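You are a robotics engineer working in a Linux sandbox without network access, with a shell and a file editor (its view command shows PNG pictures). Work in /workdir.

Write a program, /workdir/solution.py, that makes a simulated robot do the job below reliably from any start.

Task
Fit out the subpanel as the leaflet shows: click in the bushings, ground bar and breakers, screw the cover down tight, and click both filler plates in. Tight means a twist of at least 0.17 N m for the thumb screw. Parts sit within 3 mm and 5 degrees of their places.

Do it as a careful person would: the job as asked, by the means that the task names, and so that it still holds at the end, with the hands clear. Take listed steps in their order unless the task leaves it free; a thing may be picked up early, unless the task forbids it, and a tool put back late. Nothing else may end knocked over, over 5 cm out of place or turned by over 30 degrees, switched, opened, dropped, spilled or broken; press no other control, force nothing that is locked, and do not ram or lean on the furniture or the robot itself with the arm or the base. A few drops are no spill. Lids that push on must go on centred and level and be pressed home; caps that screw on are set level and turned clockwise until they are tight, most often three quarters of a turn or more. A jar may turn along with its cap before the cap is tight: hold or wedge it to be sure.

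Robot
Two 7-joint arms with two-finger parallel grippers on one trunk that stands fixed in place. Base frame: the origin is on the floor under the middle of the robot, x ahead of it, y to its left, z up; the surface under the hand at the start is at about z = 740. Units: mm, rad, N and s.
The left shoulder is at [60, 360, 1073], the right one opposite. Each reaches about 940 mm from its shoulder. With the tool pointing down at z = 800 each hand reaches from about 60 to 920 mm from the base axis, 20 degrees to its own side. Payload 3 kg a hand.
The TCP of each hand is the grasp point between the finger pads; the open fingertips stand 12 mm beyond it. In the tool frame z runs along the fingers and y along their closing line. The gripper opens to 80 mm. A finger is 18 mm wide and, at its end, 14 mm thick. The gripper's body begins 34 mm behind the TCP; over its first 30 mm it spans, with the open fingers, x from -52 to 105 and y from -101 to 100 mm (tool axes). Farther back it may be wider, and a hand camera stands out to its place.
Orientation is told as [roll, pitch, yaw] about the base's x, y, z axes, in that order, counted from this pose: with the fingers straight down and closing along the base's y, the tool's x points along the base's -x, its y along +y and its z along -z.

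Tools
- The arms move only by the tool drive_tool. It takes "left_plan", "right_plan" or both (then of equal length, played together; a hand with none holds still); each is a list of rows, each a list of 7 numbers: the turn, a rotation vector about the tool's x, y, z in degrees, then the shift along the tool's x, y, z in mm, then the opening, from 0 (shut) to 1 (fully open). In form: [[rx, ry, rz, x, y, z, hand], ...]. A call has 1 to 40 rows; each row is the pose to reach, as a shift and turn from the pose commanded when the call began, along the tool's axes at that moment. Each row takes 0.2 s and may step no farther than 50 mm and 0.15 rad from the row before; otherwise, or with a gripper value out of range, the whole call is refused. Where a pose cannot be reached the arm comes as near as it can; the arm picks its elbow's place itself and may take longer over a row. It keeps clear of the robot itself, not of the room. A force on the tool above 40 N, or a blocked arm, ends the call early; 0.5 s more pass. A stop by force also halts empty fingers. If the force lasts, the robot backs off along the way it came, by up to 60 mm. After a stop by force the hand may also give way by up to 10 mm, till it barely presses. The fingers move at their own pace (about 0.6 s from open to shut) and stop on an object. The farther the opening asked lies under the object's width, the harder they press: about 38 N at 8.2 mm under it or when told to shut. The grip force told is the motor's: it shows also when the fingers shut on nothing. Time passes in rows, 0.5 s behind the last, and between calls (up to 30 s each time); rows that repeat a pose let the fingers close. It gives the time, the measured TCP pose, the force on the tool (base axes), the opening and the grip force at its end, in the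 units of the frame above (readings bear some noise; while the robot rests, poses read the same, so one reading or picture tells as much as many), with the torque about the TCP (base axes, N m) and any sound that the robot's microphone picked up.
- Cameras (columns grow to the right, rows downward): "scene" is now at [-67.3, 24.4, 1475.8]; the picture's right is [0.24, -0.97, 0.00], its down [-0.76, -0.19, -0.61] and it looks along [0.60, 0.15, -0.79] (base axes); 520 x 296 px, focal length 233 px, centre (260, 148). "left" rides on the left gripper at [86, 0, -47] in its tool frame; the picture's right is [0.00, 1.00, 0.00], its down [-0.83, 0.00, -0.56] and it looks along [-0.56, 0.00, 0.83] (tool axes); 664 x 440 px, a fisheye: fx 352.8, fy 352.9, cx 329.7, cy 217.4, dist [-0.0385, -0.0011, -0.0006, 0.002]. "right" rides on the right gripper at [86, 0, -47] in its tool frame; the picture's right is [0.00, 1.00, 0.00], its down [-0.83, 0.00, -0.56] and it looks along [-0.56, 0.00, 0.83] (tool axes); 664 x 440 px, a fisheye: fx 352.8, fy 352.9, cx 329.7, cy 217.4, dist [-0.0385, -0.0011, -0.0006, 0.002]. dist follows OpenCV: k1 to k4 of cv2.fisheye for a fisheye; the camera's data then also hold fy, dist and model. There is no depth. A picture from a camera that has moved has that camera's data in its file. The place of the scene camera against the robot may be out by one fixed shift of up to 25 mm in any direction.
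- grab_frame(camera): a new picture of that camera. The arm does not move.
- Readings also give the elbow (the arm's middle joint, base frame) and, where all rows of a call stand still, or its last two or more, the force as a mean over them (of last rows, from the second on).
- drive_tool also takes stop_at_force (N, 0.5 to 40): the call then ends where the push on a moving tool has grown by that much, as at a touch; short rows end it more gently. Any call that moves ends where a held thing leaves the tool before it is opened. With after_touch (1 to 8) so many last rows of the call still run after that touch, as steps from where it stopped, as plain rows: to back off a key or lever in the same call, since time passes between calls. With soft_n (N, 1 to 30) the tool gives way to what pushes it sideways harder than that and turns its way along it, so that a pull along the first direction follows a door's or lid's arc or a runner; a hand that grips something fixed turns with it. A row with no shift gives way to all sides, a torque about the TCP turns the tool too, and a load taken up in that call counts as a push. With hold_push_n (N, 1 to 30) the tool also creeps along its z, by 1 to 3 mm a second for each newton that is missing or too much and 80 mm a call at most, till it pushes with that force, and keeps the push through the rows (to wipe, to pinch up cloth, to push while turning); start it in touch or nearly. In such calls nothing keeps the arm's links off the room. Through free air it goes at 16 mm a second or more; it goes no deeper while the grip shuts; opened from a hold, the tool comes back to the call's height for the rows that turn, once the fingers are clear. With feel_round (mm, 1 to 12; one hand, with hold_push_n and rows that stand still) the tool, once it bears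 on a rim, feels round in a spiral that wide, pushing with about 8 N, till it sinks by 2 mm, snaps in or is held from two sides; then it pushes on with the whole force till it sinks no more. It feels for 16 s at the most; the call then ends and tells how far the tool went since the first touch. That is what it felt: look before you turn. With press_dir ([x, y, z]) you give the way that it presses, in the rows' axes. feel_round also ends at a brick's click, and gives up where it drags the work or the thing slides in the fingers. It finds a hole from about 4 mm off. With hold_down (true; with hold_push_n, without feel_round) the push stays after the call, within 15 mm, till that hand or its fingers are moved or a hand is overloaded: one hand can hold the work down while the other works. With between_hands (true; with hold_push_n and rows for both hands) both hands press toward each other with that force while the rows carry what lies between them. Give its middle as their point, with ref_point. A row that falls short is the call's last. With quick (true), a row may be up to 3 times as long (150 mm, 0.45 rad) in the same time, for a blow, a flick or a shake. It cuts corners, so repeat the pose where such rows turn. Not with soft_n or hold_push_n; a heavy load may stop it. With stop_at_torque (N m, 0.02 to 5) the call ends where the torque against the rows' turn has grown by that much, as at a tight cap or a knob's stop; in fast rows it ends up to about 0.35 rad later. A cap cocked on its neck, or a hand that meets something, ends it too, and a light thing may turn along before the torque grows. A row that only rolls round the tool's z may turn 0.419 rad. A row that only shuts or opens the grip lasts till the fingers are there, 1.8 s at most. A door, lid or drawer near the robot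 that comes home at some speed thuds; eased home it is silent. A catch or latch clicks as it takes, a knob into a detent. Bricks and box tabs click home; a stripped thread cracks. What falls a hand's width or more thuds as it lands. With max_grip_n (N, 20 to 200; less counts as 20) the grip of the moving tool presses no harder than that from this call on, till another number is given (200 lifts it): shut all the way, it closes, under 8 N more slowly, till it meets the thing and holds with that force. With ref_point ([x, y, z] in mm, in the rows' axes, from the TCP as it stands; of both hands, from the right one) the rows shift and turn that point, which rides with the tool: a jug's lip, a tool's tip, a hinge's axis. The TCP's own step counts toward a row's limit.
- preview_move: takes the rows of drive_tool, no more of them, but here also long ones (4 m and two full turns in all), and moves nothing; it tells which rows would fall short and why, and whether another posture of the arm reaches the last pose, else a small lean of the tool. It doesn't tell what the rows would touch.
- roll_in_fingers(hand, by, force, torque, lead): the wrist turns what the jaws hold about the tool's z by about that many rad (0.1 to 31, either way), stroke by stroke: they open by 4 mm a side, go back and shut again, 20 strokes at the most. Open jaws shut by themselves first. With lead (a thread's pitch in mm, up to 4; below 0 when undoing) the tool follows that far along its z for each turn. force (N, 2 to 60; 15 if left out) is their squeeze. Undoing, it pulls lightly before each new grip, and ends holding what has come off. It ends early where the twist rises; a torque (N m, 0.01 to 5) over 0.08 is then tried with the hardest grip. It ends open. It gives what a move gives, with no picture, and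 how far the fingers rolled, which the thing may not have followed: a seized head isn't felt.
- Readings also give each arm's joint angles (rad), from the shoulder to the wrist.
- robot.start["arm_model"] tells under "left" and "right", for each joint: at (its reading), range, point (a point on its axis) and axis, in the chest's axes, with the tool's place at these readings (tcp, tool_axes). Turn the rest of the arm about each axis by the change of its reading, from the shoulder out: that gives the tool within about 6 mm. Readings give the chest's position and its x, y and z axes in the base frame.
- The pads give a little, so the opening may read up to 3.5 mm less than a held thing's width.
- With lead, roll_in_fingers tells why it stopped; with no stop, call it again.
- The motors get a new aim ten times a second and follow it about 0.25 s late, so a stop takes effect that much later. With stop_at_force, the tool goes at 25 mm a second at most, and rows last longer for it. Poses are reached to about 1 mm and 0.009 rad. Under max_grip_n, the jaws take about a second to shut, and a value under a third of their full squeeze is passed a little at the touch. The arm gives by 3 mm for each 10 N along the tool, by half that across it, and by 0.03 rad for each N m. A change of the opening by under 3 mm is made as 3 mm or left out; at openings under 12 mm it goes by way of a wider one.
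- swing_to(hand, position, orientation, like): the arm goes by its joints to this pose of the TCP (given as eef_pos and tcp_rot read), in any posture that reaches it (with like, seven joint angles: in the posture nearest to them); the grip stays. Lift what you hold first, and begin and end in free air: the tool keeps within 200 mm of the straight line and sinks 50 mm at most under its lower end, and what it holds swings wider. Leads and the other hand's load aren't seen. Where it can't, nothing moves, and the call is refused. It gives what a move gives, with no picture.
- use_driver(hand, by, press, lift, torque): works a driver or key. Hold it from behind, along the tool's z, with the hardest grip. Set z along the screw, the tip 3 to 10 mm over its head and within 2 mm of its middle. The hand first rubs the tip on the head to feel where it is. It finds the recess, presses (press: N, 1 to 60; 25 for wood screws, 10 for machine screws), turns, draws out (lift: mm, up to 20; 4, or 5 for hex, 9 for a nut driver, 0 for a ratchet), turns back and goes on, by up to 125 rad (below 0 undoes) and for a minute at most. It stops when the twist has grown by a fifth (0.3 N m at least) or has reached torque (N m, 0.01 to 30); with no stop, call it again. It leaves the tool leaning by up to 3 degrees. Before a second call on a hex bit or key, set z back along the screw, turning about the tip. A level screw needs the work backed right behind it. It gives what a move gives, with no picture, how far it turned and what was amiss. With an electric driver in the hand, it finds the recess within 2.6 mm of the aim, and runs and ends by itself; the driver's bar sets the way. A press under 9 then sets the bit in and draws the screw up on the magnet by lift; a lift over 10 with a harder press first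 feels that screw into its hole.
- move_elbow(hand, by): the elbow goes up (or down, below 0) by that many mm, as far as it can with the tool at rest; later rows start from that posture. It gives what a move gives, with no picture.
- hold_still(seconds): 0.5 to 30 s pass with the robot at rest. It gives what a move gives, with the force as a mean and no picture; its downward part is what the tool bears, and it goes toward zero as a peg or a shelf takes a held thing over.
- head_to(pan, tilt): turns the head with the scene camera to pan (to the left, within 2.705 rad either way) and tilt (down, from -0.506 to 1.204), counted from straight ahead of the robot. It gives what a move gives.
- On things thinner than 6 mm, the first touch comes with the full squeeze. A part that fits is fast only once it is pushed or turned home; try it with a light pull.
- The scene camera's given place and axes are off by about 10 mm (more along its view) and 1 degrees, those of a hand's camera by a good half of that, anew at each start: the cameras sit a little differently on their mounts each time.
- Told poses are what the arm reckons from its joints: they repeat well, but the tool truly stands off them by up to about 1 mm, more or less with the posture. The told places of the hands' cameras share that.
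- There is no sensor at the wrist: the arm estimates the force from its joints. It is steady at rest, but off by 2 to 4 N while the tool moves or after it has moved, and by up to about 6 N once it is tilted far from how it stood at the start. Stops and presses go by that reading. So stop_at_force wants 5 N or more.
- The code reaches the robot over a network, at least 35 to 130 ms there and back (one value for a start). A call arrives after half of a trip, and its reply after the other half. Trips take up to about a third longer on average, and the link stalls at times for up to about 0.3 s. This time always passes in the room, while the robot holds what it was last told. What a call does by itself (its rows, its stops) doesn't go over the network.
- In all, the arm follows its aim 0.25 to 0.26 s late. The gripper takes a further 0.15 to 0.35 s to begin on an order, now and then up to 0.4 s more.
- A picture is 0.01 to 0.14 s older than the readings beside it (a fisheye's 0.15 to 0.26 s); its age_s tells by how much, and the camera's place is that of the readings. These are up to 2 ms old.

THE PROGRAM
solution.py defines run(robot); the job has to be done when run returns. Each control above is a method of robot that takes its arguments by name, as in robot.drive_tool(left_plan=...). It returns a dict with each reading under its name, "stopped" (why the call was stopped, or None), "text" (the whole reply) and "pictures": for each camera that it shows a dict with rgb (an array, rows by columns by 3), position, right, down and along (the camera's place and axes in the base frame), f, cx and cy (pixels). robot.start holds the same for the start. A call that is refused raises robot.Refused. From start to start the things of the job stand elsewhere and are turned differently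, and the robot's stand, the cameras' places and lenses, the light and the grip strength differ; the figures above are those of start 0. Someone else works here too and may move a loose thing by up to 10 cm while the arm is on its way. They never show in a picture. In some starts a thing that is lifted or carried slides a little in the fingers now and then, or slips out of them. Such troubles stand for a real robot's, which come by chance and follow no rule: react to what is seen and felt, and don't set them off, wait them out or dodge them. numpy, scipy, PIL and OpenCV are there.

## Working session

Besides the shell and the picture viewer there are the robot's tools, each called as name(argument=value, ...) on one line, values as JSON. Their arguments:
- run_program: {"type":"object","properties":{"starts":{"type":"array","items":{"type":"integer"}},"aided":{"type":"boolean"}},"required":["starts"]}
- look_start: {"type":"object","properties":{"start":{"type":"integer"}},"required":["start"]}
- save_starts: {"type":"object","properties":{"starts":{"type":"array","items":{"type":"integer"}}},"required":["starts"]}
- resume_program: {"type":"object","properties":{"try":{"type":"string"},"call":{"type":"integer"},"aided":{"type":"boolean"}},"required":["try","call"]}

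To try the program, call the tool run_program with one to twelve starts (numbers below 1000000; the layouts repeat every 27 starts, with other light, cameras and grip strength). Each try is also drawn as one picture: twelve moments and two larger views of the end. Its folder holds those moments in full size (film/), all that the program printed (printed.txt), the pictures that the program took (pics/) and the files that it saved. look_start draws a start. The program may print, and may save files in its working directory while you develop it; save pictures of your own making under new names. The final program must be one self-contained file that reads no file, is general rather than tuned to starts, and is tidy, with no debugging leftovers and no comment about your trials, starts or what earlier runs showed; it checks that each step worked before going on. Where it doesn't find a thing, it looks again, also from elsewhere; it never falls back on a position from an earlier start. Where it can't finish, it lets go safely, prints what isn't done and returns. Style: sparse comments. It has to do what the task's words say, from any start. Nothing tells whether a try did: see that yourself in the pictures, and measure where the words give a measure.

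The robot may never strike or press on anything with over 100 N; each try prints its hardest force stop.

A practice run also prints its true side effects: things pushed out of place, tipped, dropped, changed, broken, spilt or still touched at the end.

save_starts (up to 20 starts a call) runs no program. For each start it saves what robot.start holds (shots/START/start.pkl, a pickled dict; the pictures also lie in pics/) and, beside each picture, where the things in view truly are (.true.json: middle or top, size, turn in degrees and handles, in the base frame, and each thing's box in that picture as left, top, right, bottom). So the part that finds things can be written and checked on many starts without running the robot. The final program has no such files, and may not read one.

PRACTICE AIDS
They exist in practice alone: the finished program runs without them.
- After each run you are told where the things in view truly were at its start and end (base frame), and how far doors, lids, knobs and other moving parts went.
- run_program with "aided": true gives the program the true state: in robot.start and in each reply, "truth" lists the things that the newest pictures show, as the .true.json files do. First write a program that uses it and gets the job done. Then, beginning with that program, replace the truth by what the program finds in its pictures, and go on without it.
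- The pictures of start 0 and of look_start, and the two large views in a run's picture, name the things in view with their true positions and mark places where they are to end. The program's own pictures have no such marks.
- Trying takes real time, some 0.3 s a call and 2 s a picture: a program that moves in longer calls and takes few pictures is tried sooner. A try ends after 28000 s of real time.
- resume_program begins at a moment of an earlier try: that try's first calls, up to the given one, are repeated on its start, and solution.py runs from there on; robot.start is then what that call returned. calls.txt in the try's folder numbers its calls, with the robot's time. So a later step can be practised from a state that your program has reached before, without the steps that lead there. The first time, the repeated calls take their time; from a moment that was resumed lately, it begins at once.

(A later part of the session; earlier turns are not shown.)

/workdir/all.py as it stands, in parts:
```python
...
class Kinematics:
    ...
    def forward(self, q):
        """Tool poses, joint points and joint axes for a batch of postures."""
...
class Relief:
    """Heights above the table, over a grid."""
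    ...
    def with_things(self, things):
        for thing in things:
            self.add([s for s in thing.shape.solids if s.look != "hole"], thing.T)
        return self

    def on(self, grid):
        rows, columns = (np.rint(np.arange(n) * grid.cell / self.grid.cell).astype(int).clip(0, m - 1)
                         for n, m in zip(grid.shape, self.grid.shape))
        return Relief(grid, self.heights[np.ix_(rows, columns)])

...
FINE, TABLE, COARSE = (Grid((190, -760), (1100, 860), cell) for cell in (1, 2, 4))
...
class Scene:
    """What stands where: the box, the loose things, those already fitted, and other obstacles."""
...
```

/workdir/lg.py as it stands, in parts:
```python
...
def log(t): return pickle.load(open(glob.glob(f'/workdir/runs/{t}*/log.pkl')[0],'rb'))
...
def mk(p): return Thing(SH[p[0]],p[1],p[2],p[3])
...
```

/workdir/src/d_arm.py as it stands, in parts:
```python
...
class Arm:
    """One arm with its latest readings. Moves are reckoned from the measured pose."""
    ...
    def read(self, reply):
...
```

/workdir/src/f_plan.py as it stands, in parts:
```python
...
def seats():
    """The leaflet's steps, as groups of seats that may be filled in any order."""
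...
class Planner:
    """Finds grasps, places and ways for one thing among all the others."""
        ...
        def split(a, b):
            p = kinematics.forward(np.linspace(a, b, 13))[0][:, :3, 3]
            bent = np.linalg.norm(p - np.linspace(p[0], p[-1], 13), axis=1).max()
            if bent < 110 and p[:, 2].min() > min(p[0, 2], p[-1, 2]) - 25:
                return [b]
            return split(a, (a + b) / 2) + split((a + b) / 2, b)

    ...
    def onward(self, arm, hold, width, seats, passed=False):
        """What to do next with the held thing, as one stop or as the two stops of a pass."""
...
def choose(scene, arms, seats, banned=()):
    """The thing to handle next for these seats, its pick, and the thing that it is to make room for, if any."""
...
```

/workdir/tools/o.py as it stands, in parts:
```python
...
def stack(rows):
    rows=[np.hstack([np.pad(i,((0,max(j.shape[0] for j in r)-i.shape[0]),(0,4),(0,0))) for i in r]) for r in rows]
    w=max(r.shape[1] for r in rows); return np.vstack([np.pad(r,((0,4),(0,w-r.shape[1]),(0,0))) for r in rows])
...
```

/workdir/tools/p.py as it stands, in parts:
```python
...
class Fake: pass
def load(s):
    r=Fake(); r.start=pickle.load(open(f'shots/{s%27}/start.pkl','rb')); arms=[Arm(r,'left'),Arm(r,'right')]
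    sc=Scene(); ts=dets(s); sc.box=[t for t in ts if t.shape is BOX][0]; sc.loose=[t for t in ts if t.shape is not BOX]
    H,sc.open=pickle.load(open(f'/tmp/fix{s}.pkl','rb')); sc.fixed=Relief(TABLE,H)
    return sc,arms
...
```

```bash
cd /workdir; cat lg.py; cat tools/p.py; cat tools/q.py; ls /tmp/*.py tools | head -90
```

```text
exec(open('/tmp/o.py').read())
def log(t): return pickle.load(open(glob.glob(f'/workdir/runs/{t}*/log.pkl')[0],'rb'))
def view(L,n):
    e=[e for e in L if e['kind']=='view' and e['n']==n][0]; T=e['told']
    return View(dict(rgb=cv2.imdecode(e['png'],1),right=T[:3,0],down=T[:3,1],along=T[:3,2],position=T[:3,3],f=e['focal'][0],fy=e['focal'][1],cx=e['centre'][0],cy=e['centre'][1],dist=e['dist']),e['tool'],e['gap'],e['mount'])
def fits(L,n): return [e for e in L if e['kind']=='fit' and e['n']==n]
def mk(p): return Thing(SH[p[0]],p[1],p[2],p[3])
if __name__=='__main__' and len(sys.argv)>2 and sys.argv[0].endswith('lg.py'):
    L=log(sys.argv[1]); ims=[]
    for n in map(int,sys.argv[2:]):
        v=view(L,n); im=draw(v,[Thing(SH[e['shape']],e['T']) for e in fits(L,n)]); cv2.putText(im,str(n),(5,20),0,0.6,(0,255,255),2); ims.append(im)
    cv2.imwrite('/tmp/a.png',stack([ims[k:k+2] for k in range(0,len(ims),2)]))
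exec(open('/tmp/o.py').read())
class Fake: pass
def load(s):
    r=Fake(); r.start=pickle.load(open(f'shots/{s%27}/start.pkl','rb')); arms=[Arm(r,'left'),Arm(r,'right')]
    sc=Scene(); ts=dets(s); sc.box=[t for t in ts if t.shape is BOX][0]; sc.loose=[t for t in ts if t.shape is not BOX]
    H,sc.open=pickle.load(open(f'/tmp/fix{s}.pkl','rb')); sc.fixed=Relief(TABLE,H)
    return sc,arms
def tilt(T): return int(np.arccos(np.clip(-T[2,2],-1,1))/DEG)
def simulate(s,sc=None,arms=None):
    if sc is None: sc,arms=load(s)
    log=[]; t0=time.time(); n=0
    for group0 in seats():
        group=list(group0); tries=0
        while group:
            tries+=1; res=choose(sc,arms,group)
            if not res or tries>5*len(group0)+2:
                t=[t for t in sc.loose if t.name==group[0].name][0]
                log.append(f'**STUCK {t.name[:12]}{restno(t)}@{t.middle[:2].round().astype(int).tolist()}**'); sc.loose.remove(t); group.pop(); continue
            t,p,goal=res; pl=Planner(sc,arms,t); arm,hold,w=p.arm,p.hold,p.width; n+=1
            txt=t.shape.name.split()[-1][:3]+('W' if t.shape is WIDE else '')+f'{restno(t)}{arm.side[0]}{tilt(p.T)}'
            e=apart(p.T@hold@np.eye(4),t.T)[1] if not t.shape.round else np.arccos(np.clip((p.T@hold)[:3,2]@t.T[:3,2],-1,1))
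            if t.shape.symmetry==2: e=min(e,apart(p.T@hold@t.shape.alike[1],t.T)[1])
            if e>0.01: txt+=f'(skew{int(e/DEG)})'
            st=pl.to_table(arm,hold,w,away=goal.middle) if goal else pl.onward(arm,hold,w,group)
            if isinstance(st,tuple):
                k=st[1]; txt+='>pass'; st=pl.onward(k.arm,k.hold,k.width,group,True)
            if not st: log.append(txt+'**NOWHERE**'); continue
            t.T=st.T@st.hold
            if st.seat:
                sc.loose.remove(t); sc.fitted.append(t); group.remove(st.seat)
                if tilt(p.T)>16 or 'pass' in txt or 'skew' in txt: log.append(txt+f'>in{tilt(st.T)}')
            else:
                t.T=t.shape.settled(t.T,740); log.append(txt+f'>{"AWAY" if goal else restno(t)}:{tilt(st.T)}')
    print(s,int(time.time()-t0),'s',n,'picks',' '.join(log),flush=True)
if __name__=='__main__':
    for s in map(int,sys.argv[1:]): simulate(s)
exec(open('/tmp/p.py').read().split("if __name__")[0])
cases=[(29,748,173),(28,783,-58),(31,676,245),(33,767,200),(35,748,203),(36,560,173),(38,771,210),(44,793,246),(45,774,140),(49,755,8),(52,774,237),(42,726,121),(39,717,10),(48,717,200),(30,745,142)]
ims=[]
for s,x,y in cases:
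    sc,arms=load(s); t=min(sc.loose,key=lambda t:np.linalg.norm(t.middle[:2]-(x,y))); sc.loose=[u for u in sc.loose if u.shape is not BUSHING]
    t0=time.time(); n=[len(Planner(sc,arms,t,without=w).picks(t.T,skewed=k)) for w in ((),sc.loose) for k in (0,1)]
    H=sc.fixed.on(FINE).with_things(sc.things).heights
    print(s,t.name,restno(t),n,round(time.time()-t0))
    H=np.pad(H,200); i,j=int(x-190+200),int(y+760+200); im=cv2.applyColorMap(np.uint8(np.clip(H[i-130:i+130,j-130:j+130],0,110)*2.3),cv2.COLORMAP_TURBO)[::-1,::-1].copy()
    cv2.putText(im,f'{s} r{restno(t)} {n}',(3,250),0,0.45,(255,255,255)); cv2.circle(im,(130,130),2,(255,255,255),-1); ims.append(im)
cv2.imwrite('/tmp/a.png',stack([ims[k:k+5] for k in range(0,len(ims),5)]))
/tmp/c.py
/tmp/crop.py
/tmp/d.py
/tmp/e.py
/tmp/k.py
/tmp/m.py
/tmp/o.py
/tmp/p.py
/tmp/q.py
/tmp/s.py

tools:
d.py
det27.pkl
det28.pkl
det29.pkl
det30.pkl
det31.pkl
det32.pkl
det33.pkl
det34.pkl
det35.pkl
det36.pkl
det37.pkl
det38.pkl
det39.pkl
det40.pkl
det41.pkl
det42.pkl
det43.pkl
det44.pkl
det45.pkl
det46.pkl
det47.pkl
det48.pkl
det49.pkl
det50.pkl
det51.pkl
det52.pkl
det53.pkl
fix27.pkl
fix28.pkl
fix29.pkl
fix30.pkl
fix31.pkl
fix32.pkl
fix33.pkl
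fix34.pkl
fix35.pkl
fix36.pkl
fix37.pkl
fix38.pkl
fix39.pkl
fix40.pkl
fix41.pkl
fix42.pkl
fix43.pkl
fix44.pkl
fix45.pkl
fix46.pkl
fix47.pkl
fix48.pkl
fix49.pkl
fix50.pkl
fix51.pkl
fix52.pkl
fix53.pkl
o.py
p.py
q.py
```

```bash
cd /workdir; ls runs/027_start61 | head; sed -n '338,344p;436,440p' runs/027_start61/calls.txt | cut -c1-420; cat /tmp/o.py | head -40; export OMP_NUM_THREADS=1 OPENBLAS_NUM_THREADS=1; python lg.py 027_start61 62 86 143 136
```

```text
calls.txt
film
film.png
log.pkl
pics
printed.txt
solution.py
338 581.2 s hold_still
339 581.2 s grab_frame
340 582.3 s drive_tool
341 585.9 s drive_tool
342 587.0 s drive_tool
343 588.5 s drive_tool
344 589.8 s drive_tool
436 730.5 s grab_frame
437 731.6 s drive_tool
438 735.1 s drive_tool
439 736.0 s drive_tool
440 737.6 s drive_tool
exec(open('/workdir/dev.py').read())
def ortho(v,T,xr,yr,sc=5,step=10):
    xs=np.arange(*xr,1/sc); ys=np.arange(*yr,1/sc)[::-1]
    P=np.dstack([*np.meshgrid(xs,ys),np.zeros((len(ys),len(xs)))])
    im=np.ascontiguousarray(sample((255*(v.rgb/255.)**0.7).astype(np.uint8),v.project(apply(T,P)))[...,::-1])
    for x in range(int(np.ceil(xr[0]/step))*step,xr[1],step):
        u=int((x-xr[0])*sc); cv2.line(im,(u,0),(u,7),(0,255,255),1); cv2.line(im,(u,im.shape[0]-7),(u,im.shape[0]),(0,255,255),1); cv2.putText(im,str(x),(u+1,17),0,0.3,(0,255,255))
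        for y in range(int(np.ceil(yr[0]/step))*step,yr[1],step): cv2.circle(im,(u,int((yr[1]-y)*sc)-1),1,(255,255,0),-1)
    for y in range(int(np.ceil(yr[0]/step))*step,yr[1],step): cv2.putText(im,str(y),(0,int((yr[1]-y)*sc)+2),0,0.3,(0,255,255))
    return im
def stack(rows):
    rows=[np.hstack([np.pad(i,((0,max(j.shape[0] for j in r)-i.shape[0]),(0,4),(0,0))) for i in r]) for r in rows]
    w=max(r.shape[1] for r in rows); return np.vstack([np.pad(r,((0,4),(0,w-r.shape[1]),(0,0))) for r in rows])
SH={s.name:s for s in PARTS+[BOX,COVER]}
def dets(s): return [Thing(SH[n],T,c) for n,c,T in pickle.load(open(f'/tmp/det{s}.pkl','rb'))]
def views(s):
    vs,tr=loaded(glob.glob(f'runs/01[6-9]_start{s}/survey.pkl')[0]); return vs['left']+vs['right']
```

View /tmp/a.png

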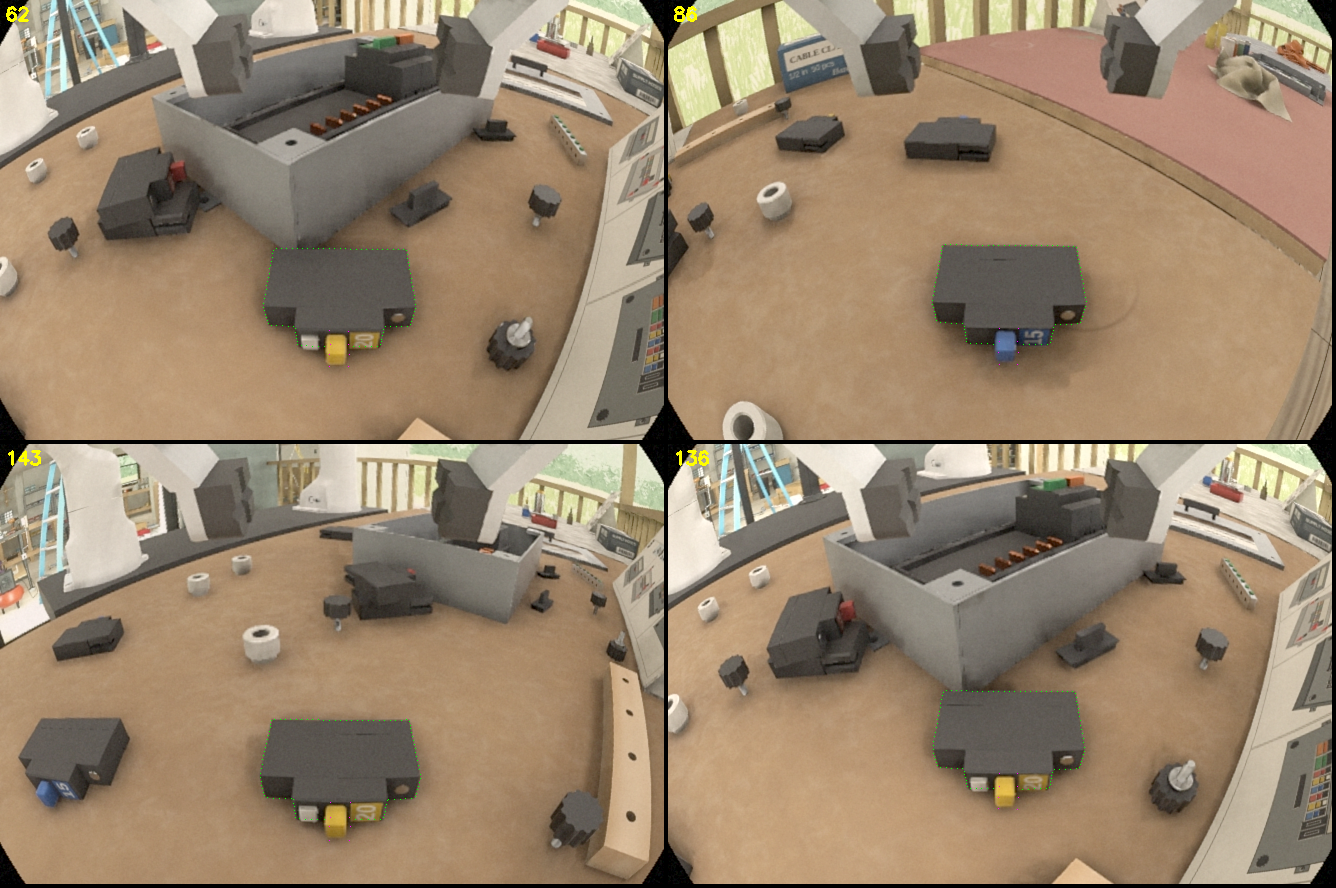

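```bash
cd /workdir; for d in runs/02[0-7]_*; do echo "$d picks=$(grep -c '^  pick' $d/printed.txt) slips=$(grep -c 'slipped' $d/printed.txt) left=$(grep -c 'left the tool' $d/printed.txt) met=$(grep -c 'met something' $d/printed.txt) nohold=$(grep -c 'did not get hold' $d/printed.txt) moved=$(grep -c 'not where' $d/printed.txt) refused=$(grep -c refused $d/printed.txt)"; done; grep -h -B3 'left the tool' runs/02[0-7]_*/printed.txt | cut -c1-110 | grep -v '^==' | grep -v '|' | head -90
```

```text
runs/020_start7 picks=0 slips=0 left=0 met=0 nohold=0 moved=0 refused=0
runs/021_start34 picks=0 slips=0 left=0 met=0 nohold=0 moved=0 refused=0
runs/022_start37 picks=7 slips=0 left=0 met=0 nohold=0 moved=0 refused=4
runs/022_start43 picks=7 slips=1 left=1 met=0 nohold=0 moved=0 refused=5
runs/023_start64 picks=30 slips=1 left=1 met=0 nohold=0 moved=0 refused=4
runs/023_start67 picks=43 slips=0 left=0 met=1 nohold=1 moved=3 refused=40
runs/023_start70 picks=39 slips=0 left=0 met=1 nohold=0 moved=3 refused=12
runs/023_start80 picks=27 slips=6 left=7 met=1 nohold=0 moved=0 refused=8
runs/024_start54 picks=0 slips=0 left=0 met=0 nohold=0 moved=0 refused=0
runs/024_start55 picks=0 slips=0 left=0 met=0 nohold=0 moved=0 refused=0
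runs/024_start56 picks=0 slips=0 left=0 met=0 nohold=0 moved=0 refused=0
runs/024_start57 picks=0 slips=0 left=0 met=0 nohold=0 moved=0 refused=0
runs/025_start70 picks=1 slips=0 left=0 met=0 nohold=0 moved=0 refused=0
runs/026_start70 picks=1 slips=0 left=0 met=0 nohold=0 moved=0 refused=0
runs/027_start61 picks=30 slips=3 left=3 met=14 nohold=0 moved=1 refused=4
runs/027_start64 picks=24 slips=2 left=2 met=2 nohold=0 moved=0 refused=5
runs/027_start67 picks=21 slips=0 left=0 met=1 nohold=0 moved=0 refused=4
runs/027_start70 picks=9 slips=0 left=0 met=0 nohold=1 moved=0 refused=12
  pass_over  right [477.   5. 981.] tilt 47 w 10 
      [257] drive_tool heard: thud
      [257] drive_tool stopped in row 3 (right hand): the held thing left the tool; the commanded pose is now 
--
      [965] drive_tool heard: pop
the cover does not go into the box
      [967] drive_tool stopped in row 4 (left hand): the held thing left the tool; the commanded pose is now t
--
  pick bushing left [663. -62. 770.] tilt 0 w 27.4 
      [143] drive_tool stopped in row 4 (left hand): the held thing left the tool; the commanded pose is now t
--
  install  right [661. 100. 774.] tilt 0 w 27.4 hole 3
      [228] swing_to heard: thud
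      [228] swing_to stopped (right hand): the held thing left the tool; the commanded pose is now the measure
--
  pick green double breaker left [405.  31. 764.] tilt 15 w 41.0 
      [457] drive_tool stopped in row 4 (left hand): the held thing left the tool; the commanded pose is now t
--
  pick green double breaker right [351.  90. 766.] tilt 30 w 42.0 
      [502] drive_tool stopped in row 5 (right hand): the held thing left the tool; the commanded pose is now 
--
  pick yellow breaker right [339.  68. 794.] tilt 0 w 42 
      [663] drive_tool stopped in row 3 (right hand): the held thing left the tool; the commanded pose is now 
the yellow breaker slipped out of the right hand
      [665] drive_tool stopped in row 2 (right hand): the held thing left the tool; the commanded pose is now 
--
   refused swing_to it found no way there; nothing moved
the right arm finds no clear way
  put_down  right [319. 214. 758.] tilt 22 w 42 
      [759] drive_tool stopped in row 3 (right hand): the held thing left the tool; the commanded pose is now 
--
  pick red breaker right [341. -18. 794.] tilt 0 w 42 
      [267] drive_tool stopped in row 3 (right hand): the held thing left the tool; the commanded pose is now 
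--
  install  right [590. -69. 821.] tilt 0 w 42 slot 9
      [647] swing_to heard: thud
      [647] swing_to stopped (right hand): the held thing left the tool; the commanded pose is now the measure
--
      [897] drive_tool stopped in row 2 (left hand): it sank and bears again, or is held from two sides; the c
[897]     round 7s [-0.2  0.3 -0.5] [ 0.4  1.  -0.7] F [-1.4  3.7 -2.4] 14.0 stopped in row 2 (left hand): it 
      [898] drive_tool heard: snap
      [903] drive_tool stopped in row 6 (left hand): the held thing left the tool; the commanded pose is now t
--
  pick green double breaker right [340.  70. 794.] tilt 0 w 42.0 
      [202] drive_tool stopped in row 5 (right hand): the held thing left the tool; the commanded pose is now 
--
  put_down  left [334.  64. 795.] tilt 75 w 42 
   refused swing_to it found no way there; nothing moved
      [279] swing_to heard: thud
      [279] swing_to stopped (left hand): the held thing left the tool; the commanded pose is now the measured
```

```bash
cd /workdir; export OMP_NUM_THREADS=1 OPENBLAS_NUM_THREADS=1; cat > /tmp/r.py <<'E'
exec(open('/tmp/p.py').read().split("if __name__")[0])
ims=[]
for s in range(27,54):
    sc,arms=load(s)
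    H=sc.fixed.on(FINE).with_things(sc.things).heights
    im=cv2.applyColorMap(np.uint8(np.clip(H[:800,60:1400],0,110)*2.3),cv2.COLORMAP_TURBO)[::-1,::-1].copy()
    im=cv2.resize(im,None,fx=0.36,fy=0.36,interpolation=cv2.INTER_AREA)
    cv2.putText(im,f'{s}',(3,280),0,0.5,(255,255,255)); ims.append(im)
cv2.imwrite('/tmp/a.png',stack([ims[k:k+4] for k in range(0,16,4)]))
cv2.imwrite('/tmp/b.png',stack([ims[k:k+4] for k in range(16,27,4)]))
E
python /tmp/r.py
```

```text
(no output)
```

View /tmp/a.png

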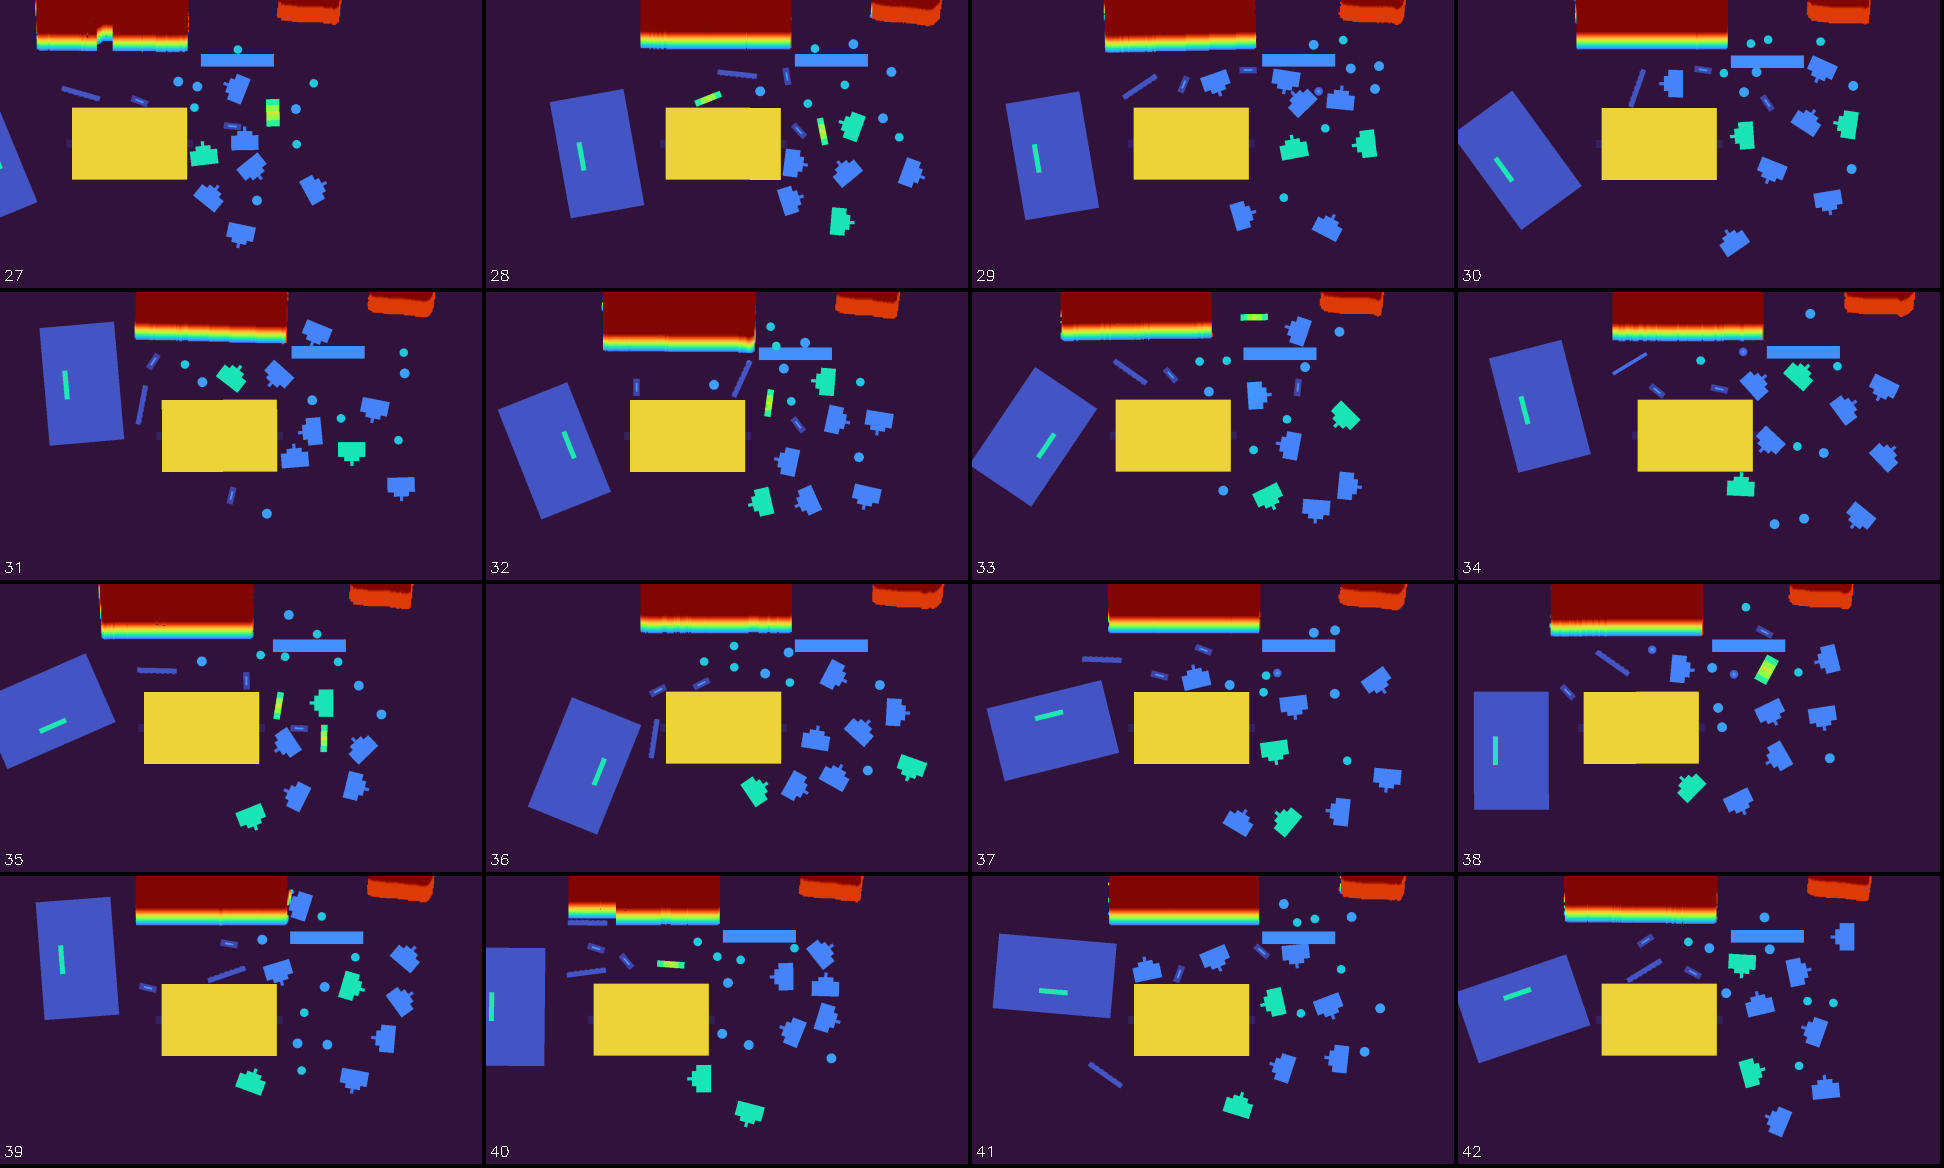

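```bash
cd /workdir; cut -c1-200 runs/027_start70/printed.txt | tail -42; cat exps/swing.py; grep -n "refused" -B2 runs/023_start67/printed.txt | cut -c1-120 | uniq | head -40
```

```text
  File "solution.py", line 1997, in advance
    _advance(self, group)
    ~~~~~~~~^^^^^^^^^^^^^
  File "solution.py", line 1906, in advance
    self.put_down(stop)
    ~~~~~~~~~~~~~^^^^^^
  File "solution.py", line 2004, in g
    return f(self, *a, **k)
  File "solution.py", line 1741, in put_down
    self.travel(arm, stop.before, stop.q)
    ~~~~~~~~~~~^^^^^^^^^^^^^^^^^^^^^^^^^^
  File "solution.py", line 1643, in travel
    self.swing(arm, T, q)
    ~~~~~~~~~~^^^^^^^^^^^
  File "solution.py", line 1634, in swing
    raise Trouble(f"the {arm.side} arm finds no clear way")
<run_path>.Trouble: the right arm finds no clear way

During handling of the above exception, another exception occurred:

Traceback (most recent call last):
  File "solution.py", line 2077, in main
    try: job.run()
         ~~~~~~~^^
  File "solution.py", line 1934, in run
    self.recover(trouble)
    ~~~~~~~~~~~~^^^^^^^^^
  File "solution.py", line 1919, in recover
    self.put_down(self.planner().to_table(arm, arm.hold, arm.width))
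    ~~~~~~~~~~~~~^^^^^^^^^^^^^^^^^^^^^^^^^^^^^^^^^^^^^^^^^^^^^^^^^^^
  File "solution.py", line 2004, in g
    return f(self, *a, **k)
  File "solution.py", line 1741, in put_down
    self.travel(arm, stop.before, stop.q)
    ~~~~~~~~~~~^^^^^^^^^^^^^^^^^^^^^^^^^^
  File "solution.py", line 1643, in travel
    self.swing(arm, T, q)
    ~~~~~~~~~~^^^^^^^^^^^
  File "solution.py", line 1634, in swing
    raise Trouble(f"the {arm.side} arm finds no clear way")
<run_path>.Trouble: the right arm finds no clear way
END call 276 t 465.1 wall 461

def run(robot):
    job = Job(Proxy(robot)); sc = job.scene
    seed = int(abs(robot.start['pictures']['left']['position'][0] * 1000 + robot.start['pictures']['scene']['position'][1] * 1000)) % 10000
    rng = np.random.default_rng(seed); out = []
    for arm in job.arms:
        job.park(job.other(arm)); n = 0
        pl = job.planner()
        while n < 70:
            tilt = rng.choice([0, 0, 15, 30, 45, 67, 75]) * DEG
            p = (rng.uniform(300, 700), arm.sign * rng.uniform(-380, 100), rng.uniform(915, 960))
            T = shift(*p) @ turn(Z, rng.uniform(0, 6.28)) @ turn(Y, tilt) @ pose(DOWN)
            q, c = pl.reach(arm, raised(T, -125)[None] if tilt < 0.1 and 0 else T[None], T[None])
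            if not np.isfinite(c[0]): continue
            way = next(pl.ways(arm, q[0]), None)
            if way is None: continue
            n += 1
            for k, via in enumerate(way):
                G = T if k == len(way) - 1 else arm.kinematics.forward(via[None])[0][0]
                e = dict(side=arm.side, q0=arm.q.copy(), T0=arm.T.copy(), q=via, T=G, last=k == len(way) - 1, other=job.other(arm).q.copy())
                try:
                    arm.swing(G, via); e.update(ok=True, q1=arm.q.copy(), T1=arm.T.copy(), stopped=arm.stopped); out.append(e)
                except robot.Refused as r:
                    e.update(ok=False, why=str(r)); M = inv(arm.T) @ G
                    try: e['preview'] = robot.preview_move(**{arm.side + '_plan': [[*(rotvec(M) / DEG).tolist(), *M[:3, 3].tolist(), 1.0]]})['text']
                    except robot.Refused as r: e['preview'] = 'refused ' + str(r)
                    out.append(e); break
    pickle.dump(out, open('swings.pkl', 'wb'))
    print(len(out), sum(not e['ok'] for e in out))
QUIET=True
1:   refused swing_to it found no way there; nothing moved
2:   refused swing_to it found no way there; nothing moved
3:   refused swing_to it found no way there; nothing moved
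4:   refused swing_to it found no way there; nothing moved
--
106-   [490|57] pick 0.68 [ 0.  -0.3 -0.3] [-0.2 -0.  -0. ] truth-est [0.7 1.5 0. ] tilt 90
107-  put_down  right [365. 105. 794.] tilt 67 w 42 
108:   refused swing_to it found no way there; nothing moved
109:   refused swing_to it found no way there; nothing moved
110:   refused swing_to it found no way there; nothing moved
111:   refused swing_to it found no way there; nothing moved
--
117-   [525|63] pick 0.81 [ 0.   1.1 -2. ] [0.3 0.  0. ] truth-est [-0.8  0.2  0. ] tilt 90
118-  put_down  right [365. 105. 795.] tilt 67 w 42 
119:   refused swing_to it found no way there; nothing moved
120:   refused swing_to it found no way there; nothing moved
121:   refused swing_to it found no way there; nothing moved
122:   refused swing_to it found no way there; nothing moved
--
128-   [565|69] pick 0.76 [0.  1.3 0.9] [-0.  0. -0.] truth-est [-1.1 -0.8  0. ] tilt 90
129-  put_down  right [365. 105. 795.] tilt 67 w 42 
130:   refused swing_to it found no way there; nothing moved
131:   refused swing_to it found no way there; nothing moved
132:   refused swing_to it found no way there; nothing moved
133:   refused swing_to it found no way there; nothing moved
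--
139-   [605|75] pick 0.79 [0.  1.5 0.9] [0.1 0.  0. ] truth-est [-1.8  0.1  0. ] tilt 90
140-  put_down  right [365. 105. 795.] tilt 67 w 42 
141:   refused swing_to it found no way there; nothing moved
142:   refused swing_to it found no way there; nothing moved
143:   refused swing_to it found no way there; nothing moved
144:   refused swing_to it found no way there; nothing moved
--
159-   [670|83] pick 0.79 [ 0.  -0.5  0.2] [ 0.1  0.  -0. ] truth-est [-1.4  1.8  0. ] tilt 90
160-  put_down  right [332. 225. 794.] tilt 74 w 42 
161:   refused swing_to it found no way there; nothing moved
162:   refused swing_to it found no way there; nothing moved
163:   refused swing_to it found no way there; nothing moved
164:   refused swing_to it found no way there; nothing moved
--
```

```bash
cd /workdir; export OMP_NUM_THREADS=1 OPENBLAS_NUM_THREADS=1; grep -n "pick yellow" -A8 runs/027_start70/printed.txt | cut -c1-120 | head -24; cat > /tmp/t.py <<'E'
exec(open('/tmp/p.py').read().split("if __name__")[0]); exec(open('/workdir/lg.py').read().split('\n',1)[1].split('if __name__')[0])
def state(t,k=-1):
    L=log(t); d=[e for e in L if e['kind']=='state'][k]; s=int(t.split('start')[1])
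    r=Fake(); r.start=pickle.load(open(f'shots/{s%27}/start.pkl','rb')); arms=[Arm(r,'left'),Arm(r,'right')]
    sc=Scene(); sc.box,sc.loose,sc.fitted=mk(d['box']),[mk(p) for p in d['loose']],[mk(p) for p in d['fitted']]
    sc.fixed=Relief(TABLE,d['fixed']); sc.open=np.unpackbits(d['open'])[:sc.open.size].reshape(TABLE.shape)>0
    keep=sum(d['groups'],[]); groups=[g for g in ([s for s in g if s.place+s.name in keep] for g in seats()) if g]
    return sc,arms,groups,L
E
cat > /tmp/u.py <<'E'
exec(open('/tmp/t.py').read())
np.set_printoptions(precision=2)
sc,arms,groups,L=state('027_start70')
t,p,_=choose(sc,arms,groups[0]); pl=Planner(sc,arms,t); a=p.arm
st=pl.onward(a,p.hold,p.width,groups[0]); print(p.T[:3,3],st.T[:3,3]); print(p.q,st.q); print(a.kinematics.low,a.kinematics.high)
for q in np.linspace(p.q,st.q,6):
    T,P,A=a.kinematics.forward(q[None]); print(q,'tcp',T[0,:3,3].round(),'z',T[0,:3,2],'elbow',P[0,3].round(),'wrist',P[0,5].round())
print(a.kinematics.points)
rows=sum([pickle.load(open(f,'rb')) for f in glob.glob('runs/024*/swings.pkl')],[])
Q=np.array([e['q1'] for e in rows if e['ok']]); print(Q.min(0),Q.max(0))
for e in rows:
    if not e['ok']: print(e['side'],e['q'],e['T'][:3,3].round(), e['preview'][:150].replace('\n',' '))
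E
python /tmp/u.py
```

```text
49:  pick yellow breaker right [ 346. -325.  757.] tilt 22 w 42 
50-   [268|44] pick 0.76 [0.  0.5 0.4] [0.1 0.  0. ]
51-  put_down  right [364.  46. 795.] tilt 67 w 42 
52-   refused swing_to it found no way there; nothing moved
53-   refused swing_to it found no way there; nothing moved
54-   refused swing_to it found no way there; nothing moved
55-   refused swing_to it found no way there; nothing moved
56-the right arm finds no clear way
57-  put_down  right [351.  89. 757.] tilt 22 w 42 
[ 345.85 -325.44  757.09] [364.28  45.72 794.6 ]
[-0.88 -0.34  0.89  2.85 -2.37 -0.19 -3.53] [ 1.4   0.45 -0.15  2.04 -0.92  1.48 -0.6 ]
[-2.86 -1.73 -2.86  0.1  -2.86 -0.58 -3.65] [2.86 1.73 2.86 3.04 2.86 3.12 2.08]
[-0.88 -0.34  0.89  2.85 -2.37 -0.19 -3.53] tcp [ 346. -325.  882.] z [ 0.36 -0.12 -0.92] elbow [  72. -274. 1388.] wrist [ 332. -356. 1105.]
[-0.42 -0.18  0.68  2.69 -2.08  0.14 -2.94] tcp [ 458. -222.  926.] z [ 0.65 -0.05 -0.76] elbow [  86. -314. 1395.] wrist [ 369. -274. 1126.]
[ 0.03 -0.02  0.48  2.53 -1.79  0.48 -2.36] tcp [ 512. -129.  954.] z [ 0.75 -0.1  -0.65] elbow [ 124. -320. 1391.] wrist [ 383. -179. 1131.]
[ 0.49  0.13  0.27  2.36 -1.5   0.81 -1.77] tcp [512. -53. 948.] z [ 0.75 -0.26 -0.61] elbow [ 157. -284. 1376.] wrist [ 367.  -74. 1119.]
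[ 0.94  0.29  0.06  2.2  -1.21  1.15 -1.18] tcp [461.   5. 927.] z [ 0.7  -0.46 -0.54] elbow [ 156. -219. 1352.] wrist [ 312.   33. 1094.]
[ 1.4   0.45 -0.15  2.04 -0.92  1.48 -0.6 ] tcp [364.  46. 920.] z [ 0.65 -0.65 -0.38] elbow [ 108. -153. 1321.] wrist [ 214.  126. 1066.]
[[  59.9 -359.9 1073.1]
 [  59.9 -359.9 1073.1]
 [ -74.2 -353.5 1359.2]
 [   0.5 -354.7 1394.2]
 [ 355.8 -364.4 1227.1]
 [ 355.8 -364.4 1227.1]
 [ 443.8 -367.1 1120.1]]
[-0.96 -0.61 -1.09  0.52 -2.77 -0.45 -3.52] [1.76 1.41 1.84 2.85 2.67 2.44 1.95]
right [ 1.63  0.76 -0.36  1.6  -1.54  0.66 -0.88] [312. 367. 919.] right hand would fall short: row 1 (row 1: the arm would meet the other arm; short by 153.0 mm and 0.541 rad; no clear posture reaches the last pose f
left [ 1.44  1.1  -0.12  0.87 -0.77  1.97 -0.89] [ 348. -239.  941.] left hand would fall short: row 1 (row 1: the arm would meet the other arm; short by 62.0 mm and 0.611 rad; no clear posture reaches the last pose fro
right [ 1.21  0.85  0.    1.11  0.    1.19 -1.53] [332. 357. 948.] every row is in reach
right [ 1.35  0.5  -0.14  1.82 -0.89  1.01 -1.05] [378. 209. 935.] right hand would fall short: row 1 (row 1: the arm would meet the other arm; short by 32.0 mm and 0.314 rad; no clear posture reaches the last pose fr
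right [ 1.22  0.76  0.    1.31  0.    1.07 -3.25] [312. 338. 924.] every row is in reach
right [ 1.44  0.78 -0.19  1.51 -1.19  1.41 -0.88] [423. 233. 947.] right hand would fall short: row 1 (row 1: the arm would meet the other arm; short by 24.0 mm and 0.122 rad; no clear posture reaches the last pose fr
left [ 1.23  0.57 -0.02  1.69 -0.09  0.63 -2.82] [ 316. -319.  938.] every row is in reach
left [ 1.35  0.49 -0.08  1.75 -0.53  1.11 -1.02] [ 312. -223.  938.] left hand would fall short: row 1 (row 1: the arm would meet the other arm; short by 3.0 mm and 0.052 rad; no clear posture reaches the last pose from
right [ 1.4   1.2  -0.15  0.76 -0.91  2.   -1.  ] [402. 233. 949.] right hand would fall short: row 1 (row 1: the arm would meet the other arm; short by 23.0 mm and 0.052 rad; no clear posture reaches the last pose fr
right [ 1.44  0.92 -0.09  1.19 -0.65  1.97 -0.67] [312. 184. 929.] right hand would fall short: row 1 (row 1: the arm would meet the other arm; short by 62.0 mm and 1.03 rad; no clear posture reaches the last pose fro
right [ 1.58  0.59 -0.2   1.86 -1.32  1.29 -0.73] [338. 214. 933.] right hand would fall short: row 1 (row 1: the arm would meet the other arm; short by 85.0 mm and 0.367 rad; no clear posture reaches the last pose fr
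right [ 1.42  0.66 -0.11  1.5  -0.73  1.29 -1.02] [336. 263. 951.] right hand would fall short: row 1 (row 1: the arm would meet the other arm; short by 148.0 mm and 0.698 rad; no clear posture reaches the last pose f
left [ 1.28  1.09 -0.09  0.7  -0.55  1.82 -0.96] [ 407. -264.  959.] left hand would fall short: row 1 (row 1: the arm would meet the other arm; short by 40.0 mm and 0.175 rad; no clear posture reaches the last pose fro
right [ 1.21  0.87 -0.    1.12 -0.    1.15 -3.09] [330. 358. 923.] every row is in reach
right [ 1.45  0.8  -0.34  1.45 -1.42  0.67 -1.04] [431. 355. 950.] right hand would fall short: row 1 (row 1: the arm would meet the other arm; short by 40.0 mm and 0.105 rad; no clear posture reaches the last pose fr
right [ 1.31  1.04 -0.12  0.89 -0.69  1.39 -1.25] [428. 328. 942.] right hand would fall short: row 1 (row 1: the arm would meet the other arm; short by 34.0 mm and 0.192 rad; no clear posture reaches the last pose fr
```

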